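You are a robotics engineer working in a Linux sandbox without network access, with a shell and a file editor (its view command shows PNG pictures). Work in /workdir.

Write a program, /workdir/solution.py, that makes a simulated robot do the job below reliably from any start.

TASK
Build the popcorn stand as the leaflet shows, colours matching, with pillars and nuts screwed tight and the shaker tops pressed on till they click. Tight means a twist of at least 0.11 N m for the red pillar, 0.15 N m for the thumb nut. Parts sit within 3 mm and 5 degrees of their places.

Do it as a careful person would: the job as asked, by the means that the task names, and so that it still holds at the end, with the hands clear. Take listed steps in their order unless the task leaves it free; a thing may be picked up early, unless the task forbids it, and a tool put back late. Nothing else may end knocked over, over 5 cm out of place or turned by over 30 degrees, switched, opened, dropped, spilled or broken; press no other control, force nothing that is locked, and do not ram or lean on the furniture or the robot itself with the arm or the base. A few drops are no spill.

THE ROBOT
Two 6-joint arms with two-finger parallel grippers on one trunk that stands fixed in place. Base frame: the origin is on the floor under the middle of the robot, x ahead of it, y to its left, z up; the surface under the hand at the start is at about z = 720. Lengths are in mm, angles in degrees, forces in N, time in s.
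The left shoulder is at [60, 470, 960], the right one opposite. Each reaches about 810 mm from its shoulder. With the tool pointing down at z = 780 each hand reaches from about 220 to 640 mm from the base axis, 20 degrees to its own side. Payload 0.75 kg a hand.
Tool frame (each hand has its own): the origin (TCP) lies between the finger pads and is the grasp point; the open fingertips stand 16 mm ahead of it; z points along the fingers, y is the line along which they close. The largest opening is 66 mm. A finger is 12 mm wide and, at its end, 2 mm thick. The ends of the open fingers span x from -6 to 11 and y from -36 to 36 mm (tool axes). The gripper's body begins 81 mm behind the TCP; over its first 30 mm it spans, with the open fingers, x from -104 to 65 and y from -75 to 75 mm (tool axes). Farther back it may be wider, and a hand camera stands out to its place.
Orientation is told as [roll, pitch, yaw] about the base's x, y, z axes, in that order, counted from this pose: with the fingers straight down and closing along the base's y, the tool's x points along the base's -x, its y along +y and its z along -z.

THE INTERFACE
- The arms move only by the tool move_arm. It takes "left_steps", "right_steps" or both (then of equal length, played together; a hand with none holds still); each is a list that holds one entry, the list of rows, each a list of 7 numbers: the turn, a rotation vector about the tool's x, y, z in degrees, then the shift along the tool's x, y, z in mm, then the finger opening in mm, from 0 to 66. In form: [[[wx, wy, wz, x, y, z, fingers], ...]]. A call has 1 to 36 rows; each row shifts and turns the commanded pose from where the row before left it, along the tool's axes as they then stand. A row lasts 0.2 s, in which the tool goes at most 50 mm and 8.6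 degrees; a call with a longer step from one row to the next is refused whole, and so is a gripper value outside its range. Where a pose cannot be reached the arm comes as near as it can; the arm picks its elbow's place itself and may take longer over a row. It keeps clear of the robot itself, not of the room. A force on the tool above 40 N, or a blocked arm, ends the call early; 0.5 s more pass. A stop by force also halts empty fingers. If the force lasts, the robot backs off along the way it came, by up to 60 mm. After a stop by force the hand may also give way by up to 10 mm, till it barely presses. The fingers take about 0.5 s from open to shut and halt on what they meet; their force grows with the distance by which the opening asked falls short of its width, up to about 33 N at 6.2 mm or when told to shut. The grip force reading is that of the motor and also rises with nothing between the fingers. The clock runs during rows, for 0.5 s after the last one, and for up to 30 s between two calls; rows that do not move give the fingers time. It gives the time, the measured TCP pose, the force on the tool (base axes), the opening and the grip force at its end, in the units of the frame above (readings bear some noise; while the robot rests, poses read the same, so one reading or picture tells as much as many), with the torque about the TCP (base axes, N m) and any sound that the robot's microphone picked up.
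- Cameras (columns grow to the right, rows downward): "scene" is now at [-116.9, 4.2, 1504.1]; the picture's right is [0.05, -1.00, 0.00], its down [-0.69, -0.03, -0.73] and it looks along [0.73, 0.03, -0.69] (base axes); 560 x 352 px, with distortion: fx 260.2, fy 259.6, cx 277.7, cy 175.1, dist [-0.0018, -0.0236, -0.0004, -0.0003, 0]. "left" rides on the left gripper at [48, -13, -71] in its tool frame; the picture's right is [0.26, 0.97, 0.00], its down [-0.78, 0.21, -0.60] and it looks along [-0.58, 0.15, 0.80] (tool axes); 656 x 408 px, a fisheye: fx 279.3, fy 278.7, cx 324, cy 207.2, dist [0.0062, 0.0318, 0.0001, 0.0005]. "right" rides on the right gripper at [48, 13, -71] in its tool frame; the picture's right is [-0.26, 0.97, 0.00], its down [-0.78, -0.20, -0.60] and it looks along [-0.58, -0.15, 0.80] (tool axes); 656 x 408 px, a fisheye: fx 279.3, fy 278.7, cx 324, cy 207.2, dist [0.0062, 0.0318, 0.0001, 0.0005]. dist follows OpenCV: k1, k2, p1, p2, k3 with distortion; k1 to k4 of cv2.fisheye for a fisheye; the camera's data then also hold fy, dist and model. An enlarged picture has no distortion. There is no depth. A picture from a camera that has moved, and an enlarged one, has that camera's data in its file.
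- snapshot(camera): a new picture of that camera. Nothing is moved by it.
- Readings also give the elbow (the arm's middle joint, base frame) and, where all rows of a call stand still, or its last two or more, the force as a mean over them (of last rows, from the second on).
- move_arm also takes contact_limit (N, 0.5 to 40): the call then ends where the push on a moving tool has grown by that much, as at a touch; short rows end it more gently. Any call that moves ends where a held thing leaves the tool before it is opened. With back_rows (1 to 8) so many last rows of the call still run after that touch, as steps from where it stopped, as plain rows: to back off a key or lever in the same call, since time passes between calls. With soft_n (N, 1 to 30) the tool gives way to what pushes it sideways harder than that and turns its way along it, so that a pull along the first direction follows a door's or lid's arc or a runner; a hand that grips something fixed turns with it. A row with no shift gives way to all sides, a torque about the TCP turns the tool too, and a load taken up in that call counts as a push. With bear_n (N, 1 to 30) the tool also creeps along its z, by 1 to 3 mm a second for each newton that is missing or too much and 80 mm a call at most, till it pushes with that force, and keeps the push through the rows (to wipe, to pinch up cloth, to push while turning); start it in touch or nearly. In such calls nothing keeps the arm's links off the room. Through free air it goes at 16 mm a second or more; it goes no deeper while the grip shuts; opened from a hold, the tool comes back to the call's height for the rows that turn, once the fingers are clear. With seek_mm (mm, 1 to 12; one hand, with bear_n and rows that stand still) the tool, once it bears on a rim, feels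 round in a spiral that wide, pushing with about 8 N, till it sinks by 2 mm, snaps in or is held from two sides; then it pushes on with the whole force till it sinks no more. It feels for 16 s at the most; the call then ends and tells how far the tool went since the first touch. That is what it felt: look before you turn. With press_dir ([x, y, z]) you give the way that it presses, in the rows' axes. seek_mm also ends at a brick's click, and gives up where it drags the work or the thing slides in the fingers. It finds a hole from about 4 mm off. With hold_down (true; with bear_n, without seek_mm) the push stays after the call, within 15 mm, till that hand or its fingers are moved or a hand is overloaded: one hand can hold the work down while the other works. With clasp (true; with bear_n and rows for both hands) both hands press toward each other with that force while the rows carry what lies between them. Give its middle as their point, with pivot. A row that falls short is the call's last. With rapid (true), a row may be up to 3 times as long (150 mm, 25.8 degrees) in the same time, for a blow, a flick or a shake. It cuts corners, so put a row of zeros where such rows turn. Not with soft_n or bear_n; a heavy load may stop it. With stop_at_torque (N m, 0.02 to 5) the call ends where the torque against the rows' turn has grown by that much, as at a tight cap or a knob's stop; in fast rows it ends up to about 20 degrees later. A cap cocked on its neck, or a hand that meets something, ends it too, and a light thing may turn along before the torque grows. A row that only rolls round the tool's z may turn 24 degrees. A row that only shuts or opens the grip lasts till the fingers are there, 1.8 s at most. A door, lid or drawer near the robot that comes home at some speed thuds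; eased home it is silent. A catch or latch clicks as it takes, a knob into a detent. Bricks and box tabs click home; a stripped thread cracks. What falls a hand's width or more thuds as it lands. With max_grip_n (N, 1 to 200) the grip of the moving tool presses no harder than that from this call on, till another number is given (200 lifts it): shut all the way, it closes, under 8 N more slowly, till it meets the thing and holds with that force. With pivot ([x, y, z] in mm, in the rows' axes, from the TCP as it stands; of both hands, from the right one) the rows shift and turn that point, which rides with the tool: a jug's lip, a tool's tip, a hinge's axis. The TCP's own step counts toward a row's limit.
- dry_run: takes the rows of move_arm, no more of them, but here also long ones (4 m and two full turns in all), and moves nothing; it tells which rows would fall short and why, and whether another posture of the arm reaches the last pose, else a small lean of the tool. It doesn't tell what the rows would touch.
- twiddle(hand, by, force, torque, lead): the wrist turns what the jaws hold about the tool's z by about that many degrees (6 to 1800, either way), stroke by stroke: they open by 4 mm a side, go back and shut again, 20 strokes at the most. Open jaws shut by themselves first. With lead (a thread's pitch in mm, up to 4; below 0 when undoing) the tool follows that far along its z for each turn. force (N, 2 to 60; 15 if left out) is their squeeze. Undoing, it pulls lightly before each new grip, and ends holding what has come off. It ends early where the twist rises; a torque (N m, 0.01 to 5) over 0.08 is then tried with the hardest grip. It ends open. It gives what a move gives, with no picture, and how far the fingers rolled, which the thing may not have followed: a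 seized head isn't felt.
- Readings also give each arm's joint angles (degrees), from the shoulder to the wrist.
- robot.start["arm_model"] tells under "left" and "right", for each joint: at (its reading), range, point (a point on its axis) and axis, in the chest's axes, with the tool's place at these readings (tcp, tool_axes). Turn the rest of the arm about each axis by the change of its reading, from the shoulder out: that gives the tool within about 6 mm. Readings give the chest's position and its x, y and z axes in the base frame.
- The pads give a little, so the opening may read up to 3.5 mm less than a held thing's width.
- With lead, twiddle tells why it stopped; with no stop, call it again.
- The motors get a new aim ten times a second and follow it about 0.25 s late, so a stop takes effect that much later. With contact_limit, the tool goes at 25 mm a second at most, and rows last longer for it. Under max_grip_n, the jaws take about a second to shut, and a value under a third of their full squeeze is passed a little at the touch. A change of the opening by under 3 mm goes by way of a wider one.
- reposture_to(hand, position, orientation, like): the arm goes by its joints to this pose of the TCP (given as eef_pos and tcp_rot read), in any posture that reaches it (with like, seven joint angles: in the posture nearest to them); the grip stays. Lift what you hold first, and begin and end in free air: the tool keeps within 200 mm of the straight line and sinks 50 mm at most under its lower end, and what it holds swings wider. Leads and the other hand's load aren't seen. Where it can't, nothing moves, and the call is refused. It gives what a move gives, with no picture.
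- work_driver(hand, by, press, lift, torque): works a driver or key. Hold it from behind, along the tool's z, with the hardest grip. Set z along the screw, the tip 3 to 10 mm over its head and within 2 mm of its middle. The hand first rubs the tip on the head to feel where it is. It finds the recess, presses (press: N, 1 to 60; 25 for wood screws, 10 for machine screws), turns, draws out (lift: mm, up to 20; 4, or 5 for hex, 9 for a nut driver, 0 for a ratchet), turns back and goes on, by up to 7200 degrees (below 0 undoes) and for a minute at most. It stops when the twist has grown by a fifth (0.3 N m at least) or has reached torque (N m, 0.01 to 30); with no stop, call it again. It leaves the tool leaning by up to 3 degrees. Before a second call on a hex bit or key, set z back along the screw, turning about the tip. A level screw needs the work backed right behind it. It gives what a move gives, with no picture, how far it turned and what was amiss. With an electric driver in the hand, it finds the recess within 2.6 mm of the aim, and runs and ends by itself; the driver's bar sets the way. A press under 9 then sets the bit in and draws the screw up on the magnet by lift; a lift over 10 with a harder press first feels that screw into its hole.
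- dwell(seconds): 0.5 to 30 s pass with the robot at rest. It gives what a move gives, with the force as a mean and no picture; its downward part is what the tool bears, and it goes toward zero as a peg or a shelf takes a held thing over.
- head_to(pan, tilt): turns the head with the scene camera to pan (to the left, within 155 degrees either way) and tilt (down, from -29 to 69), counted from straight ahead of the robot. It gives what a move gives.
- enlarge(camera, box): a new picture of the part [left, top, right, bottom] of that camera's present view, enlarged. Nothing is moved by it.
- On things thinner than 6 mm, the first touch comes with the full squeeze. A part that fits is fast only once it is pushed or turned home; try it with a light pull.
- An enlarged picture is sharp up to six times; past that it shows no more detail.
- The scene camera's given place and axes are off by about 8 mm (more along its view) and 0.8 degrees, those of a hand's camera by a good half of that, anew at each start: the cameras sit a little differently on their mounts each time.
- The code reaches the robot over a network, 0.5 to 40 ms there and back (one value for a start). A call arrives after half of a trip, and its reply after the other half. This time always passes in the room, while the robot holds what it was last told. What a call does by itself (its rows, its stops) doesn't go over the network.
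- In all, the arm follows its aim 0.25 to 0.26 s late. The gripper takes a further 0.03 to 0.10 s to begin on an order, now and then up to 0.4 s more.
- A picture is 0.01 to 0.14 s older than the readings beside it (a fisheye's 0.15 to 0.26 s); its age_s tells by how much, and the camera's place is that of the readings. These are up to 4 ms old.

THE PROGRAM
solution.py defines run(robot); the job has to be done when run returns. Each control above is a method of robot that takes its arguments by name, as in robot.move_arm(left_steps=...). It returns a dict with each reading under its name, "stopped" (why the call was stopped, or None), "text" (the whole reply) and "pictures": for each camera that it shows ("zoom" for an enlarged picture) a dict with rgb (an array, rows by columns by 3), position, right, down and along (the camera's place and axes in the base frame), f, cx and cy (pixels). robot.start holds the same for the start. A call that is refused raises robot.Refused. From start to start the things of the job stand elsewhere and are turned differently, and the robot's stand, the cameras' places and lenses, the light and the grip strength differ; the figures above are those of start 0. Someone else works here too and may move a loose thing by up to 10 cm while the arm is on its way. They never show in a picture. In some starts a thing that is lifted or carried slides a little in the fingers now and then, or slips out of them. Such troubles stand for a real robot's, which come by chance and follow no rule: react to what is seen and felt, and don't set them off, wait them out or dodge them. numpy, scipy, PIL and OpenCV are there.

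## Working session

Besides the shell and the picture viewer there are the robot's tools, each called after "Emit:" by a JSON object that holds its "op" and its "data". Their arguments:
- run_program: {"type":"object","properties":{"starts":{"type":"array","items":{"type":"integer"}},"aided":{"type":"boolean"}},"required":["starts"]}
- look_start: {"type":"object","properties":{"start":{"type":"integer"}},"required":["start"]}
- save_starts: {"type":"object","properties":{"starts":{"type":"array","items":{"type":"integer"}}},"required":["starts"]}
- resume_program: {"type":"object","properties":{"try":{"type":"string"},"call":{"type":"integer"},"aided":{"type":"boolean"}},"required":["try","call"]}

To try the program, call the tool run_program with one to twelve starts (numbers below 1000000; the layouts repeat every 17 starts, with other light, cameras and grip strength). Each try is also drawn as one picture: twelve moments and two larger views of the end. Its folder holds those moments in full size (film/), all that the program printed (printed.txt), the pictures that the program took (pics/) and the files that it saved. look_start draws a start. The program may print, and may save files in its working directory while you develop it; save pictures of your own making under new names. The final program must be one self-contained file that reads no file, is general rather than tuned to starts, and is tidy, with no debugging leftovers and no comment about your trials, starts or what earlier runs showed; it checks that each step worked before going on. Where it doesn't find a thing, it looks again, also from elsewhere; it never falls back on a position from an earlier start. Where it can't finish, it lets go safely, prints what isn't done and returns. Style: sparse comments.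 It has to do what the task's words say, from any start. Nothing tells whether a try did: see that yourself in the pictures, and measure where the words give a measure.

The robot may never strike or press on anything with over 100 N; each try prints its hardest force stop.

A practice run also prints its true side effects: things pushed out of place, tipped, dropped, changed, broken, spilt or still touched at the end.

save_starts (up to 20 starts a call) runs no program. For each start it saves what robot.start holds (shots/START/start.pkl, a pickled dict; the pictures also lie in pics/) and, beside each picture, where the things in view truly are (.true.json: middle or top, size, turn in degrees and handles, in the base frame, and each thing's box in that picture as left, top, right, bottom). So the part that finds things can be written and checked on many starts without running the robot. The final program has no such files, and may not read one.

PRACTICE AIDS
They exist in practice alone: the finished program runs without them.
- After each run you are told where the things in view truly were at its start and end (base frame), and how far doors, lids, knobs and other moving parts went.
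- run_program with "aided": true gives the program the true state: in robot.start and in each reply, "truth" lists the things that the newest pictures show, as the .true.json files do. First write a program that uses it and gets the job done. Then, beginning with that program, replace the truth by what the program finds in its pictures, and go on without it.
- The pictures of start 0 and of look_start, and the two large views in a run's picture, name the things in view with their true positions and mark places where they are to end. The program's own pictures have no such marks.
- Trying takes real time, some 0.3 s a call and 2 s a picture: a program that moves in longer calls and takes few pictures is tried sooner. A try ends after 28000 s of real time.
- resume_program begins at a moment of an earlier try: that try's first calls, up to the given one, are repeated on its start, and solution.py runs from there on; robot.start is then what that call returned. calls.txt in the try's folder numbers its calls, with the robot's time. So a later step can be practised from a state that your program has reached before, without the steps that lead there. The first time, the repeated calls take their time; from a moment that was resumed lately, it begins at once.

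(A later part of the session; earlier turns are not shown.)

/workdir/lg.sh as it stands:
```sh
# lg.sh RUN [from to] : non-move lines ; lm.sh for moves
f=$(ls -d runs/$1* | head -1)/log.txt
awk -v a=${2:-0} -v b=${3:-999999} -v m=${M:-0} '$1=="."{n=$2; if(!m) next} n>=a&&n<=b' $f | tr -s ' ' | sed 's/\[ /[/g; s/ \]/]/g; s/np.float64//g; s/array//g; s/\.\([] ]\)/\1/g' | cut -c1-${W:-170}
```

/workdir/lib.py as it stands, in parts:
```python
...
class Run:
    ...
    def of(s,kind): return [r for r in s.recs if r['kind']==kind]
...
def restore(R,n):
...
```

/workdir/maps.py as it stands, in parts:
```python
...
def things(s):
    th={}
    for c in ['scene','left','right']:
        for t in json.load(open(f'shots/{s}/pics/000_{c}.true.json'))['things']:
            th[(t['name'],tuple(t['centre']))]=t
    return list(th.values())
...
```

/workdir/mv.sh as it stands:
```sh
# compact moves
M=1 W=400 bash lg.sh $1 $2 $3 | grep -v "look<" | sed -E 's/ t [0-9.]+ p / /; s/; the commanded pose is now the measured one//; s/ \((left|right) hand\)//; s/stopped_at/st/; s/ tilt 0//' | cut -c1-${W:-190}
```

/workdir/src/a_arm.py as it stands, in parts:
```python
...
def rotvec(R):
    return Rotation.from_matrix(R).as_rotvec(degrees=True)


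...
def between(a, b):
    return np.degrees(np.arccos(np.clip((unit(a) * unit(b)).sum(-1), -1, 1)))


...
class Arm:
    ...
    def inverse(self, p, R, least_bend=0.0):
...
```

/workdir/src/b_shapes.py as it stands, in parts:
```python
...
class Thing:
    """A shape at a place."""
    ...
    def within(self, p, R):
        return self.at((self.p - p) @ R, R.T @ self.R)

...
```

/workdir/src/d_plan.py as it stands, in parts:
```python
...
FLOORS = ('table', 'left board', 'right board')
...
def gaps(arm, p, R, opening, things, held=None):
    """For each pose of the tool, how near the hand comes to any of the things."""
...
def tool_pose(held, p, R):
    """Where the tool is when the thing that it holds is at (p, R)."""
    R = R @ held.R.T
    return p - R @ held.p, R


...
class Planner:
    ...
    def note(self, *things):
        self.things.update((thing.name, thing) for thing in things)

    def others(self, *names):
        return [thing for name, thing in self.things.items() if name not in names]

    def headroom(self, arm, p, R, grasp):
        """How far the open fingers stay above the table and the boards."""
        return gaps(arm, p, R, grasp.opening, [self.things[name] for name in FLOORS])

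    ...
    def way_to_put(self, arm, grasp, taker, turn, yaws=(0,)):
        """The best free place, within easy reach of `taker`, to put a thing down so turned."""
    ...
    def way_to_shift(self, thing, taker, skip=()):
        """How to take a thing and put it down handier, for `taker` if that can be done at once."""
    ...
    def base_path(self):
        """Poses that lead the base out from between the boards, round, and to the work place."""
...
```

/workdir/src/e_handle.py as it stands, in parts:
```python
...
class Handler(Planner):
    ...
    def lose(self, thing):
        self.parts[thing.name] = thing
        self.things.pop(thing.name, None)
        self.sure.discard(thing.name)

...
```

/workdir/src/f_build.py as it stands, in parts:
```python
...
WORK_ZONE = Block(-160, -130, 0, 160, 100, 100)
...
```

View /workdir/v/a.png

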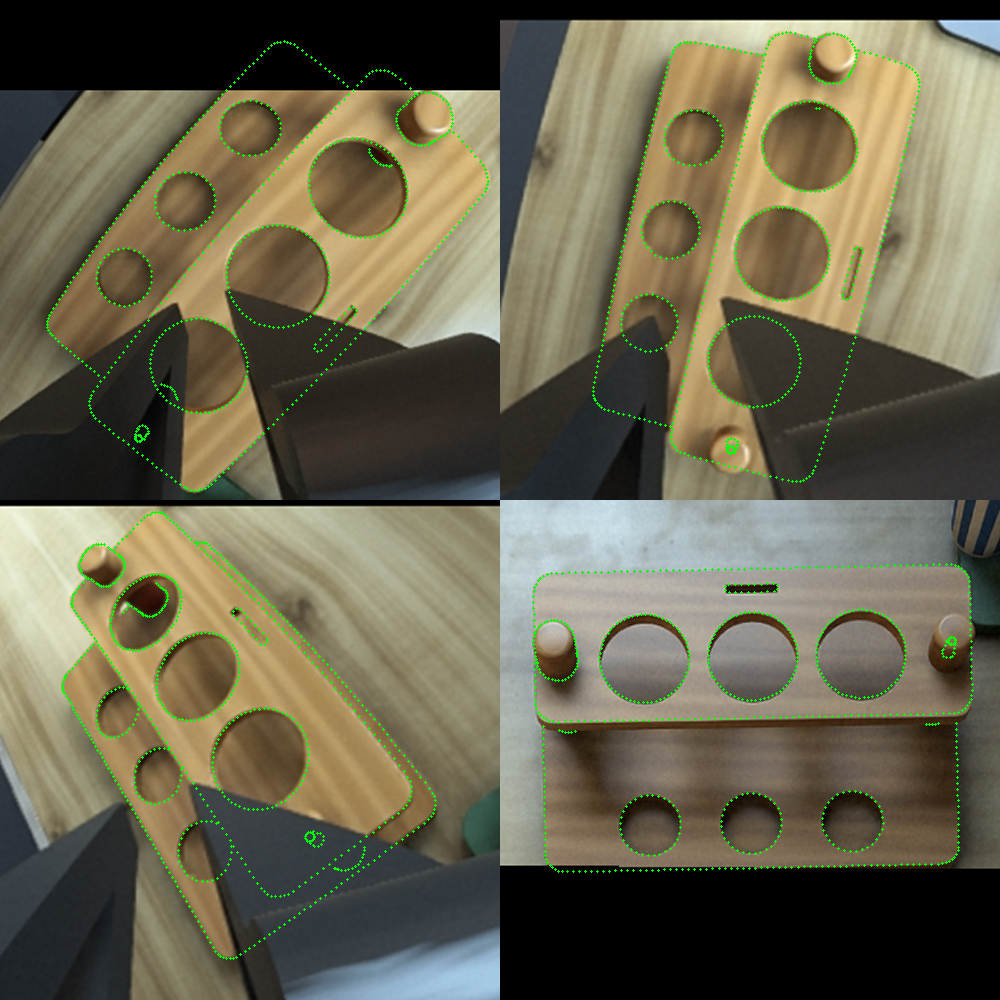

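```bash
cd /workdir; bash lg.sh 040_start1018 0 88 | grep -v " spot \|calib \[" | cut -c1-200; bash lg.sh 040_start1018 148 159 | cut -c1-130; echo; bash lg.sh 040_start1018 440 660 | grep -v "spot.*\(tub\|shaker\|top\)\|genexpr\|check_hold" | cut -c1-120 | sed -n '1,200p' | grep -v "sight rack" | tail -42
```

```text
STEP 0 t 0 real 0 get_bearings
 found base [571.55 -94.88 715.09] -91.68126839600662 0.9272019094430232
 found rack [564 193 740] -89.7 0.89
 found sign [666 192 728] -92.0 0.57
 found right board [568 -404 720] -89.6 0.79
 found leaflet [709 -105 719] -89.2 0.85
 errors [0.51 -0.72 -0.02 1.24 -1.15 -3.51 1.81 -1.2 0.67 0.5 -0.08 -0.03 0.39 -2.56 0.73 0.27 0.64 0]
 errors [-1.33 0.64 -0.97 4.83 -2.5 0.6 -9.59 -0.74 9.27 0.12 -0.63 -0 1.95 -1.21 6.11 -0.25 0.29 -0]
 scene [-5.62 8.81 5.38 0.11 0 0.11]
 calibrated [0.87 0.86 0.88 0.89 0.79 0.82 0.87 0.91 0.9 0.62 0.74 0.87 0.8 0.85 0.84 0.77 0.46 0.55] [566.29 -83.22 720] ERR [13.3 4.8 -0.5] tilt 0 yaw 0.4
 found rack [559 205 745] -89.5 0.9
 found sign [670 206 726] -89.8 0.77
 found right board [568 -396 718] -89.2 0.8
 found leaflet [705 -93 723] -89.3 0.86
STEP 88 t 132.3 real 233 place_base
 fit 155 spot right nut 0.88 d [-1 -0.3 0.1] r [0 -0 0] ERR [9.7 3.5 -1.1] tilt 0
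 spot 155 right nut 0.88 [428.7 48.5 728.9] tilt 0 ERR [9.7 3.5 -1.1] tilt 0
 fit 155 spot right pillar 0.74 d [-1.5 -0.3 -0.9] r [0.1 0.5 0] ERR [9.2 4.8 -3.7] tilt 0
 spot 155 right pillar 0.74 [442.2 166.8 756.3] tilt 2 ERR [9.2 4.8 -3.7] tilt 0
 shift right nut ('right', (1.1), ([520., -320., 739]), 0)
 fit 159 grip right nut 0.15 d [8.8 0.3 0.6] r [0 0 -0] ERR [40.5 56.8 -0.5] tilt 0
SETBACK 159 the right nut is no longer where it was
STEP 159 t 250.6 real 534 place_base

 fit 502 sight base 0.95 d [0.2 -0.2 0] r [0.1 0 -0] ERR [11.1 2.4 -0.8] tilt 0 yaw 0.1
 insert rack 0 [346.46 -7.59 799.74]
 fit 525 sight base 0.64 d [-0.1 -0.7 0.1] r [-0 0 -0.2] ERR [10.9 1.8 -0.4] tilt 0 yaw -0.1
 fit 525 sight base 0.96 d [0.1 0.1 -0] r [-0 -0 0.1] ERR [11 1.9 -0.4] tilt 0 yaw -0.0
 fit 525 on_seat rack 0.83 d [1.1 -0.4 -0.2] r [0.2 3 0.2] ERR [11.8 2.3 0.4] tilt 3 yaw 0.2
 fit 525 on_seat rack 0.83 d [1.1 -0.4 -7.1] r [0.2 3.1 0.2] ERR [11.8 2.3 0.4] tilt 3 yaw 0.2
 on seat rack 0.83 [1.08 -0.42 -0.2] 3.0
STEP 525 t 688.8 real 1017 mount left nut
 fit 537 spot left nut 0.95 d [3 0.2 0.1] r [0.1 0 -0] ERR [10.9 6.1 -3.4] tilt 0
 spot 537 left nut 0.95 [465.9 430.1 726.6] tilt 0 ERR [10.9 6.1 -3.4] tilt 0
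 fit 537 spot right nut 0.99 d [0.2 -0 -0.2] r [-0.1 0.1 -0] ERR [16.6 3.6 -0.8] tilt 0
 spot 537 right nut 0.99 [525.6 -319.4 738.2] tilt 0 ERR [16.6 3.6 -0.8] tilt 0
 drag right 4 of 4
 fit 540 grip base 0.78 d [-1.4 0.8 -2.2] r [-0.3 1 0.2] ERR [9.5 2.7 -2.7] tilt 0 yaw 0.1
 fit 543 grip base 0.76 d [0 0.1 1.2] r [-0.6 -0.6 0.1] ERR [9.4 2.7 -1.5] tilt 0 yaw 0.3
 fit 557 spot base 0.66 d [1.1 1.5 -1.5] r [-0.2 0.9 8.6] ERR [10.6 4.7 -2.8] tilt 0 yaw 9.2
 spot 557 base 0.66 [321.6 -34.3 727.7] tilt 1 ERR [10.6 4.7 -2.8] tilt 0 yaw 9.2
 fit 569 spot left nut 0.95 d [0.1 0.1 -0.2] r [0.1 0 -0] ERR [11.1 6.2 -3.5] tilt 0
 spot 569 left nut 0.95 [466.1 430.2 726.5] tilt 0 ERR [11.1 6.2 -3.5] tilt 0
 fit 569 spot right nut 1.00 d [0.1 -0.1 -0.2] r [-0.1 0.1 -0] ERR [16.7 3.5 -1] tilt 0
 spot 569 right nut 1.00 [525.7 -319.5 738] tilt 0 ERR [16.7 3.5 -1] tilt 0
 drag left 4 of 4
 fit 572 grip base 0.77 d [-0.9 -3.4 0.4] r [-0.5 0.4 -8.9] ERR [9.6 1.3 -0.1] tilt 0 yaw 0.3
 fit 576 grip base 0.41 d [-0.2 0.2 1.4] r [-0.2 -1.3 0] ERR [9.3 1.4 1.2] tilt 0 yaw 0.3
 fit 591 spot base 0.60 d [0.9 -1.6 -2.1] r [-0.2 -0.2 -8.5] ERR [11.3 -0 0.1] tilt 0 yaw -7.7
 spot 591 base 0.60 [321.1 -39.1 730.7] tilt 1 ERR [11.1 -0.1 0.2] tilt 0 yaw -7.7
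 fit 603 spot left nut 0.94 d [0.1 0.1 -0.2] r [0.1 0 -0] ERR [11.2 6.3 -3.7] tilt 0
 spot 603 left nut 0.94 [466.2 430.3 726.3] tilt 0 ERR [11.2 6.3 -3.7] tilt 0
 fit 603 spot right nut 1.00 d [0.2 -0.1 -0.2] r [-0.1 0 -0] ERR [16.9 3.4 -1.2] tilt 0
 spot 603 right nut 1.00 [525.9 -319.6 737.8] tilt 1 ERR [16.9 3.4 -1.2] tilt 0
 drag right 4 of 4
 fit 606 grip base 0.77 d [-1.6 2.4 -2.3] r [-0.2 0.4 8.2] ERR [9.5 2.1 -2.8] tilt 0 yaw 0.6
 fit 609 grip base 0.67 d [0.3 0 0.5] r [-0.4 0.4 0] ERR [9.7 2.1 -2.3] tilt 0 yaw 0.6
 fit 624 spot base 0.64 d [-1.8 1.1 -1.2] r [-0.5 0.5 7.2] ERR [7.4 4.7 -3.7] tilt 0 yaw 7.5
 spot 624 base 0.65 [314.7 -35.6 728.2] tilt 2 ERR [5.7 4.4 -2.3] tilt 0 yaw 7.6
 fit 629 spot left nut 0.96 d [-6.3 -0.7 0.3] r [-0.3 -0 0] ERR [4.9 5.6 -3.4] tilt 0
 spot 629 left nut 0.96 [459.9 429.6 726.6] tilt 0 ERR [4.9 5.6 -3.4] tilt 0
 fit 632 grip left nut 0.92 d [0.9 0.9 -0.3] r [0.2 0.1 -0] ERR [5.8 6.4 -3.6] tilt 0
 fit 635 grip left nut 0.91 d [0.1 -0.1 0.2] r [0.3 0.4 -0] ERR [5.9 6.4 -3.5] tilt 0
 fit 645 sight base 0.17 d [2.1 5 0.3] r [0 -0 -0.5] ERR [7.5 9.3 -0.2] tilt 0 yaw 7.1
SETBACK 645 the stand is no longer where it was
STEP 657 t 838.5 real 1165 mount left nut
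```

```bash
cd /workdir; bash lg.sh 040_start1018 794 870 | cut -c1-125 | head -36; bash mv.sh 040_start1018 838 846 | grep -v fit | cut -c1-140; echo; bash lg.sh 040_start1018 1113 1200 | cut -c1-125 | grep -v "spot\|genexpr"; bash lg.sh 040_start1018 1300 1348 | cut -c1-125
```

```text
STEP 794 t 1013.3 real 1342 mount right nut
 fit 798 spot right nut 0.67 d [-2.7 -0.7 0.9] r [-0.3 -0.3 0] ERR [14.2 2.7 -0.2] tilt 0
 spot 798 right nut 0.77 [523.2 -320.2 740] tilt 0 ERR [14.2 2.8 1] tilt 0
 fit 798 spot yellow top 0.80 d [-1.7 -0.5 1.9] r [-0 0.2 -0] ERR [14.8 4.1 1.7] tilt 0
 spot 798 yellow top 0.80 [540.8 -425.9 738.7] tilt 2 ERR [14.8 4.1 1.7] tilt 0
 fit 798 spot red top 0.81 d [-4.4 -2.6 -1.1] r [0.3 -0.6 0] ERR [12.7 -0.1 -1.2] tilt 0
 spot 798 red top 0.81 [398.7 -426.1 726.8] tilt 3 ERR [12.7 -0.1 -1.2] tilt 0
 fit 802 grip right nut 0.92 d [-0 1 1.1] r [-0.1 0.3 -0] ERR [14.2 3.8 2.1] tilt 0
 fit 802 spot yellow shaker 0.71 d [-0.9 -1.2 0.3] r [0 1.1 -0] ERR [18.1 2.3 -1.2] tilt 0
 spot 802 yellow shaker 0.74 [639 -407.8 760.8] tilt 2 ERR [18 2.2 -1.2] tilt 0
 fit 802 spot red top 0.87 d [0.5 -0.9 -0.5] r [0 0.5 0] ERR [13.1 -1 -1.8] tilt 0
 spot 802 red top 0.87 [399.1 -427 726.2] tilt 3 ERR [13.1 -1 -1.8] tilt 0
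 fit 805 grip right nut 0.98 d [-0.1 0.1 0] r [-0.5 0.5 -0] ERR [14.1 3.9 2.2] tilt 0
 fit 811 check_hold right nut 0.99 d [0.8 1 -0.8] r [-0.2 -0.4 -0] ERR [14.4 4.6 0.7] tilt 1
 fit 815 check_hold right nut 0.52 d [-0 -0 -0.3] r [-0 0.2 -0] ERR [11.9 2.6 1.8] tilt 1
 fit 815 check_hold right nut 0.67 d [-5.5 -0.8 4.5] r [6.6 -41.2 0.2] ERR [6.4 1.7 6.5] tilt 1
 fit 815 sight base 0.73 d [-0.1 -2.4 -1.1] r [-0.2 -0.1 -0.1] ERR [10.3 1.6 -1.6] tilt 0 yaw 0.2
 fit 815 sight rack 0.80 d [-0.1 -0 -0.2] r [-0.1 0 0.1] ERR [10.1 2.4 -0.7] tilt 0 yaw 0.3
 fit 819 check_hold right nut 0.26 d [0.1 0 -0.1] r [-0 0.1 0] ERR [10.1 0.9 8.8] tilt 40
 fit 819 check_hold right nut 0.53 d [-8.3 -1.8 -5.6] r [0.8 -5.1 -0] ERR [1.6 -0.9 3.2] tilt 40
 fit 819 sight base 0.69 d [-1.4 -1.4 -0.1] r [-0.2 0.3 0.2] ERR [8.9 0.1 -0.6] tilt 0 yaw 0.4
 fit 819 sight rack 0.71 d [-0 0 -0] r [-0 -0 0.1] ERR [9.1 1 0.2] tilt 0 yaw 0.5
 insert right nut 0 [355.67 -151.6 807.93]
 fit 831 check_hold right nut 0.55 d [-0.3 -0.2 -0.1] r [0 -0.3 0] ERR [1.7 -0.6 3.3] tilt 46
 fit 831 check_hold right nut 0.62 d [-1.6 -0.2 -0.5] r [0.1 -0.6 0] ERR [0.4 -0.5 2.9] tilt 46
 fit 831 sight base 0.68 d [-0.5 0.3 -0.3] r [-0.1 0.5 -0] ERR [8.3 0.3 -0.8] tilt 0 yaw 0.4
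 fit 831 sight rack 0.64 d [0 0 -0] r [-0 -0.1 0] ERR [8.8 1.1 -0.1] tilt 0 yaw 0.4
 insert right nut 1 [355.53 -151.21 807.48]
 fit 841 check_hold right nut 0.60 d [-0.2 -0.3 -0.2] r [-0 0 0] ERR [1.7 -0.8 3.2] tilt 47
 fit 841 check_hold right nut 0.60 d [-1.8 -0.3 -0.5] r [-0.3 2 -0] ERR [0.1 -0.8 2.8] tilt 47
 fit 841 sight base 0.68 d [0 -0.2 -0.1] r [-0.1 0.5 0] ERR [8.2 0.1 -0.6] tilt 0 yaw 0.4
 fit 841 sight rack 0.64 d [-0 0 -0] r [-0.1 -0 0.1] ERR [8.7 1 0.1] tilt 0 yaw 0.5
 insert right nut 2 [355 -150.86 807.96]
 fit 850 check_hold right nut 0.61 d [0.1 -0.1 -0.3] r [-0 0.1 0] ERR [2.6 -0.1 3] tilt 46
 fit 850 check_hold right nut 0.64 d [-1.8 -0.2 -0.7] r [-0.4 2.8 -0] ERR [0.8 -0.3 2.5] tilt 46
 fit 850 sight base 0.69 d [0.4 0.2 -0.4] r [-0.1 0.5 -0.1] ERR [8.5 0.4 -0.9] tilt 0 yaw 0.3
  838 r lower<insert 1 [355.7 -151.1 817.6] z [-41.8 -6.1] q6 -152 F [-1.2 -2.5 10.6] T [0.1 -0.11 -0.07] w 23.8 28.5 
  839 r slide<insert 1 [355 -152.4 820] z [-41.7 -6.3] q6 -152 F [11.1 7.7 -5.2] T [0.13 -0.1 -0.08] w 23.8 29.0 
 insert right nut 2 [355 -150.86 807.96]
  842 r settle<insert 1 [354.5 -151.8 820.5] z [-41.7 -6.4] q6 -152 F [4.7 3.9 -3.3] T [-0.12 0.07 0.09] w 23.8 29.1 
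  843 r settle<insert 1 [354.4 -151 820.1] z [-41.6 -6.1] q6 -152 F [12.3 9 -4.5] T [-0.17 0.13 0.08] w 23.8 28.8 
  844 r settle<insert 1 [354.8 -150.7 819.8] z [-41.4 -6.1] q6 -152 F [6.4 5.5 -4.3] T [-0.08 0.2 0.04] w 23.8 28.9 
  845 r lower<insert 1 [355.3 -150.8 819.1] z [-41.2 -6.1] q6 -152 F [-6.7 -5.6 3.4] T [-0.04 0.17 0.02] w 23.8 29.1 
  846 r lower<insert 1 [355.3 -151.2 817.6] z [-41.3 -6.3] q6 -152 F [-5.8 -5.6 3.5] T [0.1 -0.07 -0.08] w 23.8 28.8 

SETBACK 1113 the right nut does not go into its place
 fit 1117 check_hold right nut 0.54 d [0.3 -0.5 -0.5] r [0.3 0.1 -0] ERR [7.7 12 3.7] tilt 46
 fit 1117 check_hold right nut 0.55 d [0.5 -0.8 -0.5] r [0.9 0.3 -0] ERR [7.9 11.7 3.8] tilt 46
STEP 1124 t 1266.2 real 1657 mount right nut
 fit 1134 grip right nut 0.86 d [-1.4 1.2 0.1] r [0.2 -0 0] ERR [10.8 4.2 -0.3] tilt 0
 fit 1137 grip right nut 0.83 d [-0.3 -0.2 -0.7] r [0.1 -0.5 -0] ERR [10.5 4.1 -1] tilt 0
 fit 1144 check_hold right nut 0.95 d [-0.9 -0.2 -0.3] r [-0 -0 0] ERR [10.7 4.4 -1.3] tilt 0
 fit 1147 check_hold right nut 0.54 d [0.2 0.1 -0.3] r [0 0.1 0] ERR [11.3 3.4 -1.1] tilt 0
 fit 1147 check_hold right nut 0.31 d [-2.2 0.1 3.1] r [0.2 11.1 -0] ERR [8.9 3.5 2.4] tilt 0
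 fit 1147 sight base 0.76 d [-0.9 -0.8 -0.6] r [-0.4 0.2 -0.1] ERR [9.9 0.9 -1.1] tilt 0 yaw -0.0
 fit 1147 sight rack 0.88 d [0 -0 -0.2] r [-0.2 -0 -0] ERR [10.1 2.8 -0.4] tilt 0 yaw -0.1
 fit 1150 check_hold right nut 0.66 d [0.3 0.1 -0.3] r [-0 0.1 -0] ERR [11.2 2.5 -1] tilt 0
 fit 1150 check_hold right nut 0.47 d [-3.5 0.6 7.8] r [0.3 13.2 -0.2] ERR [7.4 3 7.1] tilt 0
 fit 1150 sight base 0.75 d [-0.1 -0.4 -0.9] r [-0.5 0.2 0.1] ERR [9.8 0.5 -1.4] tilt 0 yaw 0.0
 fit 1150 sight rack 0.83 d [0 0 -0.2] r [-0.1 -0.1 -0] ERR [10 2.5 -0.7] tilt 0 yaw 0.0
 insert right nut 0 [338.32 -154.38 813.42]
 stroke test True 22.4
STEP 1305 t 1484.1 real 1901 mount sign
 fit 1310 spot sign 0.72 d [-1.7 2.8 0.3] r [-0.3 0.7 0.3] ERR [10.7 9.4 -2.9] tilt 2 yaw 0.5
 spot 1310 sign 0.93 [668.6 211.9 771.7] tilt 95 ERR [11.6 11.9 -3.3] tilt 2 yaw 0.6
 fit 1313 grip sign 0.97 d [0.6 -4.2 2.7] r [0.5 1 0.1] ERR [12.3 7.8 -0.6] tilt 2 yaw 0.7
 fit 1317 grip sign 0.95 d [-0.2 0 0.1] r [0.1 0.1 0.4] ERR [12 7.8 -0.5] tilt 2 yaw 1.1
 fit 1324 check_hold sign 1.00 d [0.6 -0.3 0.8] r [-0 2.4 0.1] ERR [12.9 8 0] tilt 2 yaw 0.5
 fit 1327 check_hold sign 0.99 d [2 0 -2] r [0.1 1.6 -0] ERR [16.8 3.3 1.9] tilt 1 yaw 1.0
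 fit 1327 sight base 0.11 d [7.4 1.8 1.7] r [0.1 0.1 0.1] ERR [6.3 3.5 1.2] tilt 0 yaw 5.1
SETBACK 1327 the stand is no longer where it was
 fit 1331 check_hold sign 0.98 d [-1.8 1 -1.4] r [0.7 1.3 -0.1] ERR [5.8 3.2 -1.6] tilt 90 yaw 0.9
STEP 1338 t 1529.4 real 1939 mount sign
 fit 1344 spot base 0.89 d [10.6 1.3 -2.1] r [-0.2 0.8 -5] ERR [9.5 3 -2.6] tilt 0 yaw -0.0
 spot 1344 base 0.89 [309.5 -50 727.9] tilt 1 ERR [9.5 3 -2.6] tilt 0 yaw -0.0
 fit 1348 spot sign 0.88 d [0.3 0.4 -6.4] r [0.1 0.2 0.1] ERR [6.3 3.9 -1.6] tilt 90 yaw 0.1
 spot 1348 sign 0.88 [325.3 280.9 720.4] tilt 0 ERR [6.3 3.9 -1.6] tilt 90 yaw 0.1
SETBACK 1348 the sign cannot be reached
STEP 1348 t 1547.3 real 1951 mount sign
```

```bash
cd /workdir; bash lg.sh 040_start1006 750 975 | grep "shift\|^ spot.*right nut\|SETBACK\|check_hold right nut" | cut -c1-125;  bash lg.sh 040_start1008 628 700 | grep "shift\|^ spot.*right nut\|SETBACK\|check_hold right nut" | cut -c1-125; bash lg.sh 040_start1019 319 390 | grep "shift\|^ spot.*right pillar\|SETBACK\|check_hold" | cut -c1-125; echo; bash mv.sh 040_start1008 1093 1160 | grep -v "settle<\|travel<\|lower<" | grep -v "spot.* \(top\|yellow\)" | sed -E 's/T \[[^]]*\]//' | cut -c1-135
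```

```text
 spot 754 right nut 0.73 [712.9 327.1 729.6] tilt 0 ERR [-4.1 -2.9 -0.4] tilt 0
 spot 760 right nut 0.82 [712.3 326.1 729.8] tilt 0 ERR [-4.7 -3.9 -0.2] tilt 0
 shift right nut None
 shift sign ('left', (4.0), ([325., 430., 729]), 0)
 shift right nut ('left', (2.4), ([460., -80., 730]), 0)
 fit 802 check_hold right nut 0.94 d [-0.2 0.3 3.7] r [-0.3 -1.8 0] ERR [-3.4 -3.7 -1.1] tilt 1
 fit 805 check_hold right nut 0.96 d [-0.5 0.6 -0.5] r [-0.4 -0.3 0] ERR [-6 -0.7 -0.3] tilt 1
 spot 817 right nut 0.87 [463 473.9 731.3] tilt 0 ERR [-4 -2.1 1.3] tilt 0
 shift right nut ('left', (2.2), ([460., -80., 730]), 0)
 fit 829 check_hold right nut 0.98 d [-0.1 -0.5 0.7] r [0.6 0.5 -0] ERR [-7.1 0.2 -0.6] tilt 0
 fit 832 check_hold right nut 0.95 d [0.1 0 0.1] r [0.1 0.1 0] ERR [-7.2 -0.5 -1.3] tilt 1
 spot 846 right nut 0.88 [463.9 472.8 728.8] tilt 0 ERR [-4.1 -2.2 -1.2] tilt 0
 shift right nut ('left', (2.2), ([460., -80., 730]), 0)
 fit 858 check_hold right nut 0.98 d [0.3 -0.7 0.5] r [0.3 0.4 -0] ERR [-7.6 -0.8 -1] tilt 1
 fit 861 check_hold right nut 0.96 d [0 0.1 0] r [0 0 0] ERR [-7.3 -1.1 -1.3] tilt 1
 spot 874 right nut 0.93 [463.4 473.5 728.7] tilt 0 ERR [-4.6 -2.5 -1.3] tilt 0
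 shift right nut ('left', (2.1), ([460., -80., 730]), 0)
 fit 892 check_hold right nut 0.93 d [3.1 -2.3 0.7] r [0.2 0.5 -0] ERR [-7.2 -1 -0.7] tilt 1
 fit 895 check_hold right nut 0.96 d [-0.2 0.3 -0.1] r [0 0 -0] ERR [-7.4 0.1 -1.7] tilt 1
 spot 910 right nut 0.90 [373.4 215.1 729.4] tilt 0 ERR [-5.6 -2.9 -0.6] tilt 0
 shift right nut ('left', (2.4), ([460., -80., 730]), 0)
 fit 922 check_hold right nut 0.96 d [-0.2 -0.7 1.1] r [0.4 0.2 -0] ERR [-7.5 1.2 -1.7] tilt 1
 fit 925 check_hold right nut 0.70 d [0 0.6 0.1] r [0.2 0.1 -0] ERR [-5.1 -6.8 -2.1] tilt 1
 fit 925 check_hold right nut 0.94 d [-0.9 2.2 1.8] r [0.4 0.2 0] ERR [-6.1 -5.2 -0.5] tilt 1
SETBACK 934 the right nut cannot be taken
 spot 946 right nut 0.94 [462.1 -80.3 730.2] tilt 1 ERR [-6.9 -3.3 0.2] tilt 0
 fit 959 check_hold right nut 0.97 d [-0.1 -0.1 -0.4] r [-0.2 -0.2 0] ERR [-6.2 -3.9 -1.2] tilt 0
 fit 963 check_hold right nut 0.77 d [0.3 0.1 0.5] r [0.1 -0.3 0] ERR [-4.7 -2.9 0.4] tilt 1
 fit 963 check_hold right nut 0.77 d [0.4 0 0.8] r [0.3 -1.9 0] ERR [-4.5 -3 0.8] tilt 1
 fit 966 check_hold right nut 0.76 d [0.3 0 0.5] r [0.1 -0.3 0] ERR [-5.1 -3.1 0.6] tilt 0
 fit 966 check_hold right nut 0.80 d [0.4 -0.1 0.8] r [0.3 -1.8 0] ERR [-5 -3.2 0.9] tilt 0
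 spot 631 right nut 0.84 [610.3 25.8 729.2] tilt 0 ERR [2.3 -7.2 -0.8] tilt 0
 shift right nut ('left', (4.1), ([445., 370., 730]), 0)
 fit 646 check_hold right nut 0.94 d [-0.9 0.7 0.6] r [-1.3 -1.6 -0] ERR [3.2 -8 -1.4] tilt 0
 fit 649 check_hold right nut 0.95 d [0.4 0.2 -0] r [-0.1 0.4 0] ERR [3.9 -4.5 -0.3] tilt 2
 spot 662 right nut 0.97 [372.1 218.6 729.6] tilt 0 ERR [4.1 -4.4 -0.4] tilt 0
 shift right nut ('left', (2.2), ([460., -80., 730]), 0)
 fit 674 check_hold right nut 0.98 d [-0.4 -0.1 -0] r [-0.1 0.2 0] ERR [3.9 -4.1 -1.1] tilt 0
 fit 677 check_hold right nut 0.96 d [-0 0.4 0.4] r [-0.4 -0.2 0] ERR [1 -6 -0.6] tilt 0
 spot 690 right nut 0.90 [460.9 -80 729.5] tilt 1 ERR [0.9 -4 -0.5] tilt 0
 spot 322 right pillar 0.68 [353.3 396.1 729] tilt 90 ERR [-2.7 1.1 -3] tilt 90
 shift right pillar ('left', (4.0), ([355., 235., 732]), 90)
 fit 334 check_hold right pillar 0.84 d [0.1 0.1 2.2] r [-0.1 -1.3 0] ERR [-0.5 0.4 -0.7] tilt 91
 fit 338 check_hold right pillar 0.75 d [-0.1 0.1 0.3] r [0.4 0.6 0.1] ERR [-1 -0.2 0.2] tilt 88
 fit 338 check_hold right pillar 0.79 d [-0.3 0.3 0.8] r [0.5 0.9 0.3] ERR [-1.2 -0 0.6] tilt 88
 spot 351 right pillar 0.68 [355 234.2 730.5] tilt 90 ERR [-3 1.2 -1.5] tilt 90
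 shift right pillar ('left', (8.2), ([263., 81., 771]), 0)
 fit 365 check_hold right pillar 0.81 d [-0.3 -0.2 1.9] r [0 0 0] ERR [-2.3 1.4 -0.4] tilt 90
 fit 369 check_hold right pillar 0.77 d [0.4 0.2 -0.1] r [0.4 -0.1 0] ERR [-3.5 -1.5 0.7] tilt 1
 fit 369 check_hold right pillar 0.76 d [0.5 0.2 -0.1] r [0.7 0.1 0] ERR [-3.4 -1.5 0.7] tilt 1
 spot 380 right pillar 0.79 [262.8 81.6 770.9] tilt 1 ERR [-3.2 0.6 -0.1] tilt 0

 fit 1096 spot blue shaker 0.79 d [0.4 -0.2 0.2] r [0.5 0.1 1.3] ERR [-1 -5.1 2] tilt 90
 spot 1096 blue shaker 0.79 [537 -607.1 741] tilt 92 ERR [-1 -5.1 2] tilt 90
 shift blue shaker ('right', (3.4), ([460., -440., 748]), 90)
 fit 1099 grip blue shaker 0.64 d [-0 0.7 -0.8] r [-2 -0.2 -1.3] ERR [-1 -4.4 1.3] tilt 90
  1100 r slide<grip 3 [536.7 -605.4 779.6] z [0.4 -4.6] q6 -107 F [1 0.6 2.7]  w 65.6 0.1 
 fit 1102 grip blue shaker 0.72 d [0.1 0 -0.1] r [-0.4 -0 -0.1] ERR [-1 -4.4 1.1] tilt 90
  1103 r fingers<grip 2 [536 -605.4 776.9] z [0.5 -4.7] q6 -107 F [-2.3 0.2 1.4]  w 57.6 0.0 
  1104 r slide<grip 4 [537.6 -608.1 750.3] z [0.7 -4.6] q6 -107 F [-7.7 2.2 3.5]  w 57.6 0.0 
  1107 r fingers<grip 2 [537.5 -607.5 747.8] z [0.3 -5.2] q6 -106 F [-0.1 -0.4 2]  w 36.5 33.0 
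  1108 r lift<take 9 [537.3 -608 795.1] z [0.1 -5.3] q6 -106 F [0 0.3 -6.4]  w 36.5 32.9 
 fit 1110 check_hold blue shaker 0.73 d [0.4 -0.3 -0] r [0 0 0.1] ERR [-0 -4.2 0.8] tilt 90
 fit 1110 check_hold blue shaker 0.73 d [0.4 -0.3 -0] r [0 0 0.1] ERR [-0 -4.2 0.8] tilt 90
 fit 1113 check_hold blue shaker 0.82 d [0.2 0 -0.1] r [-0.1 0.2 0] ERR [-0.2 -3.8 0.1] tilt 90
  1115 r slide<put 3 [457.5 -439.7 758.9] z [-4.5 -2.4] q6 -23 F [-4.5 0 2.2]  w 36.5 32.8 
  1120 r let_go<release 1 [460.8 -439.6 755.9] z [-3.8 -2.3] q6 -23 F [0 -1 -0.1]  w 36.5 32.6 
  1121 r fingers<let_go 2 [461 -439.5 756.1] z [-3.7 -2.3] q6 -23 F [0 0.6 -1.6]  w 58.5 0.0 
  1122 r withdraw<release 6 [466.1 -436.4 811.4] z [-3.1 -2.2] q6 -23 F [0.3 0 -5.2]  w 58.5 0.1 
 fit 1125 spot blue shaker 0.83 d [0.3 0.6 0] r [-0.7 1.3 -0.1] ERR [0.3 -3.9 -0] tilt 90
 spot 1125 blue shaker 0.83 [462.3 -438.9 748] tilt 89 ERR [0.3 -3.9 -0] tilt 90
 shift blue shaker ('right', (2.4), ([460., -470., 762]), 0)
 fit 1128 grip blue shaker 0.83 d [-0.3 -0.6 0.1] r [-0.4 0.7 -0.3] ERR [0.1 -4.5 0] tilt 90
 fit 1128 spot red shaker 0.73 d [0.9 1.9 -0.4] r [0.2 -0.1 -0] ERR [2.3 0.6 -2]
 spot 1128 red shaker 0.73 [437.2 -299 760.4] ERR [2.2 -0 -1.6] tilt 0
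  1129 r slide<grip 3 [432.1 -456.9 770.8] z [37.3 20.9] q6 12 F [-3.4 -0.2 3.6]  w 66.0 0.1 
 fit 1131 grip blue shaker 0.79 d [0.1 -0.1 -0.3] r [0 -0.1 -0] ERR [0.1 -4.6 -0.3] tilt 90
  1132 r fingers<grip 2 [432.6 -457.2 770.4] z [37.3 20.8] q6 12 F [-4.2 -0.3 2.1]  w 58.0 0.1 
  1133 r slide<grip 4 [452.3 -446 751.2] z [37.2 21] q6 11 F [-3.3 0 3.6]  w 58.0 0.0 
  1135 r fingers<grip 2 [452.9 -445.2 751] z [37.1 21.3] q6 11 F [-2.5 -0.2 3.5]  w 36.5 33.1 
  1136 r lift<take 9 [452.9 -446.4 802.9] z [37.3 21] q6 22 F [4.5 -1.2 -8.4]  w 36.5 32.8 
 fit 1138 check_hold blue shaker 0.87 d [-0.2 0.2 0.2] r [0.9 -1.6 0.1] ERR [-0.1 -4.8 0.9] tilt 90
SETBACK 1139 stopped in row 9: the held thing left the tool
  1140 r let_go<recover 1 [460.7 -403.5 905.1] z [28.4 29.9] q6 74 F [2.3 -1.5 -4]  w 0.0 25.8 
  1141 r fingers<let_go 2 [461.1 -403.5 906.2] z [28.5 29.8] q6 74 F [2.3 -1 -4.1]  w 12.0 0.2 
  1143 r withdraw<recover 6 [433.5 -432.9 944.6] z [28.8 29.6] q6 80 F [6.6 -1.1 -3.4]  w 12.0 0.1 
STEP 1143 t 1933.4 real 2423 mount blue shaker
 fit 1147 spot base 0.75 d [0.1 -1.1 0.1] r [0.1 -0.1 -0.3] ERR [0.3 -4 -0.4] yaw -0.5
 spot 1147 base 0.75 [309.3 -30 730.1] ERR [0.3 -4 -0.4] tilt 0 yaw -0.5
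 spot 1153 blue shaker 0.46 [458.5 -429.3 749.1] tilt 90 ERR [0.5 -4.3 1.1] tilt 90
 fit 1153 spot red shaker 0.68 d [-1 -5 0.1] r [0.9 -0.3 -0] ERR [1.2 -5.1 -1.5]
 spot 1153 red shaker 0.68 [436.2 -304.1 760.5] tilt 1 ERR [1.2 -5.1 -1.5]
 fit 1156 spot blue shaker 0.66 d [-0.1 -0.5 2] r [-0.3 0.5 0.1] ERR [0.4 -4.8 3.1] tilt 90
 spot 1156 blue shaker 0.66 [458.4 -429.8 751.1] tilt 90 ERR [0.4 -4.8 3.1] tilt 90
 fit 1156 spot red shaker 0.74 d [-3.4 4.2 -1] r [-0.2 1.2 0] ERR [-2.2 -0.9 -2.5]
 spot 1156 red shaker 0.74 [432.8 -299.9 759.5] tilt 1 ERR [-2.2 -0.9 -2.5]
 shift blue shaker ('right', (2.6), ([460., -470., 762]), 0)
 fit 1159 grip blue shaker 0.83 d [-0.4 -0.3 -2.6] r [-0.7 1.2 -0.8] ERR [0 -5.2 0.5] tilt 90
 fit 1159 spot red shaker 0.71 d [4.4 1.2 0.3] r [0.2 -0.9 -0] ERR [2.2 0.3 -2.1]
 spot 1159 red shaker 0.71 [437.2 -298.7 759.9] tilt 1 ERR [2.2 0.3 -2.1]
  1160 r slide<grip 3 [427.6 -446.4 770.9] z [37.1 21.4] q6 11 F [-3.7 -0.1 3.6]  w 66.0 0.0 
```

```bash
cd /workdir; export OMP_NUM_THREADS=1 OPENBLAS_NUM_THREADS=1; cat > t7.py <<'E'
from lib import *
R=Run('040_start1006'); B=restore(R,940)
B.due='right nut'
path=B.base_path(); B.keep_out=[Thing('zone', WORK_ZONE, path[-1].p, path[-1].R)]
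print(B.things['base'].p)
for a,b in ((817,829),(846,858)):
    s=[s for s in R.of('spot') if s['n']==a and s['thing'].name=='right nut'][0]; f=[f for f in R.of('fit') if f['n']==b][0]
    B.left.held=None; B.note(s['found'])
    take,put=B.way_to_shift(s['found'],B.right)
    g=take.grasp; A=take.arm
    p,Rr=tool_pose(g.held,put.thing.p,put.thing.R)
    print('plan lean',between(g.held.R[:,2],-Z).round(),'cost',take.cost,put.cost,'q',A.inverse(p,Rr)-A.errors[:6],put.thing.middle, 'room',B.headroom(A,p[None],Rr[None],g))
    v=R.by[f['views'][0]['V']]; held=f['found'].within(v['p'],v['R'])
    print(f['n'],'held',held.p-g.held.p,rotvec(held.R@g.held.R.T))
    A.held=held; B.lose(s['found'])
    w=B.way_to_put(A,g._replace(held=held),B.right,np.eye(3),(0,))
    print(w and w.thing.middle)
    for h in (g.held,held):
      p,Rr=tool_pose(h,put.thing.p,put.thing.R); print('q',A.inverse(p,Rr)-A.errors[:6], [(t.name,gaps(A,p+np.array([3*Z,-25*Rr[:,2],-55*Rr[:,2]]),np.array([Rr]*3),g.opening,[t])) for t in B.others(*FLOORS) if gaps(A,p[None],Rr[None],g.opening,[t])<20])
E
python t7.py; bash mv.sh 040_start1006 1386 1405 | grep -v "spot.* \(top\|yellow\|red\)" | sed -E 's/T \[[^]]*\]//' | cut -c1-135;  bash lg.sh 040_start1006 1690 1740 | grep "red top"| cut -c1-135
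```

```text
[313.32 -16.33 720.  ]
plan lean 30.0 cost 2.4126156786197317 11.086200470506384 q [-52.02  69.02  40.66  -9.68  41.67  28.64] [460. -80. 730.] room [4.24]
829 held [ 0.29  0.4  -0.62] [-0.01 -0.75  0.01]
None
q [-52.02  69.02  40.66  -9.68  41.67  28.64] [('rack', array([ 5.5 ,  4.5 , 14.44]))]
q [-52.15  69.95  38.55  -8.85  43.47  27.73] [('rack', array([ 5.5 ,  5.  , 14.64]))]
plan lean 30.0 cost 2.4234352215126957 11.086200470506384 q [-52.02  69.02  40.66  -9.68  41.67  28.64] [460. -80. 730.] room [4.24]
858 held [ 0.98  0.36 -0.79] [-0.02 -0.49  0.01]
None
q [-52.02  69.02  40.66  -9.68  41.67  28.64] [('rack', array([ 5.5 ,  4.5 , 14.44]))]
q [-52.14  69.92  38.67  -9.04  43.16  27.89] [('rack', array([ 5.5 ,  5.  , 15.04]))]
  1387 r travel<go 16 [692.8 -271.9 866.5] z [39.9 -1.6] q6 -97 F [1.7 -0.1 2.8]  w 15.3 0.1 
 fit 1389 spot blue shaker 0.78 d [-0.8 -0.3 1.4] r [0.7 0.6 0] ERR [-6.8 -5.4 2]
 spot 1389 blue shaker 0.78 [763.2 -269.4 755] tilt 2 ERR [-6.8 -5.4 2]
 shift blue shaker ('right', (8.0), ([445., -290., 762]), 0)
  1390 r travel<go 19 [714.1 -285.5 812] z [39.3 13.8] q6 -17 F [1.5 0 2.3]  w 65.7 0.1 
 fit 1393 grip blue shaker 0.69 d [0.8 1.6 -4.1] r [0.1 0.5 0] ERR [-6 -3.9 -2.1]
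  1394 r slide<grip 3 [740.2 -275.2 784.7] z [38.4 14] q6 -13 F [-12.7 -4.2 3.3]  w 65.7 0.2 
 fit 1397 grip blue shaker 0.74 d [-0.8 0.1 -0.3] r [-0.3 -0.4 0] ERR [-6 -3.7 -2.4]
  1398 r fingers<grip 2 [740.7 -273.6 784.6] z [38 14.3] q6 -14 F [-7.7 -1.7 2]  w 57.7 0.0 
  1399 r slide<grip 4 [763.8 -266.2 781.5] z [38.9 14.3] q6 -11 F [-26.6 -7.6 9.6]  w 57.7 0.0 
  1400 r settle<grip 1 [764.5 -267 782.2] z [39.1 14] q6 -10 F [-27 -7.1 10.4]  w 57.7 0.0 
  1401 r settle<grip 1 [765.9 -268.3 783.3] z [39.4 13.6] q6 -9 F [-13.9 -4.2 8.9]  w 57.7 0.0 
  1402 r settle<grip 1 [765.8 -268.2 783.2] z [39.4 13.6] q6 -9 F [-9.8 -2.5 9]  w 57.7 0.3 
  1403 r settle<grip 1 [763.5 -267.2 779.7] z [39 14] q6 -9 F [-16.8 -4.2 8]  w 57.7 0.1 
  1404 r settle<grip 1 [764.9 -268.5 781.6] z [39.2 13.6] q6 -8 F [-28.5 -7.2 9.9]  w 57.7 0.1 
  1405 r settle<grip 1 [766.1 -268.3 783.1] z [39.5 13.6] q6 -8 F [-15.9 -4.2 10.3]  w 57.7 0.1 
SETBACK 1405 the fingers did not get round the blue shaker
 fit 1693 spot red top 0.82 d [-1.9 -2.9 1.4] r [8.8 -5.8 -0.7] ERR [-7.5 -3.8 3.5] tilt 22
 spot 1693 red top 0.82 [412.5 -436.8 737.5] tilt 8 ERR [-7.5 -3.8 3.5] tilt 22
 fit 1696 grip red top 0.90 d [-0.2 -1 -0.2] r [3.3 -13.2 0] ERR [-7.7 -4.8 3.3] tilt 22
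 fit 1699 grip red top 0.66 d [1 -0 -2.6] r [4.6 -16.5 0] ERR [-6.7 -4.9 0.7] tilt 22
STEP 1703 t 2839.1 real 3975 mount red top
 fit 1710 spot red top 0.75 d [2.3 2.1 0.2] r [1.1 20.6 0.1] ERR [-4.5 -2.8 0.9] tilt 22
 spot 1710 red top 0.84 [415.2 -436.7 737.8] tilt 5 ERR [-4.8 -3.7 3.8] tilt 22
 fit 1713 grip red top 0.85 d [-1.9 -1.7 -0.7] r [12.4 11 0] ERR [-6.7 -5.5 3.1] tilt 22
 fit 1717 grip red top 0.84 d [0.8 1.7 -2.4] r [9.3 -17.8 -0.9] ERR [-5.9 -3.7 0.7] tilt 22
STEP 1721 t 2880.3 real 4038 mount red top
 fit 1728 spot red top 0.77 d [0.8 0.9 0.3] r [-10.1 6.5 -0.2] ERR [-5.1 -2.8 1] tilt 22
 spot 1728 red top 0.77 [414.9 -435.8 735] tilt 9 ERR [-5.1 -2.8 1] tilt 22
 fit 1731 grip red top 0.82 d [-1.8 -1.2 -0.5] r [4.2 -8.5 -0] ERR [-6.9 -4 0.5] tilt 22
 fit 1735 grip red top 0.82 d [0.2 0.7 -0.1] r [5.6 2.1 2.8] ERR [-6.6 -3.3 0.4] tilt 22
```

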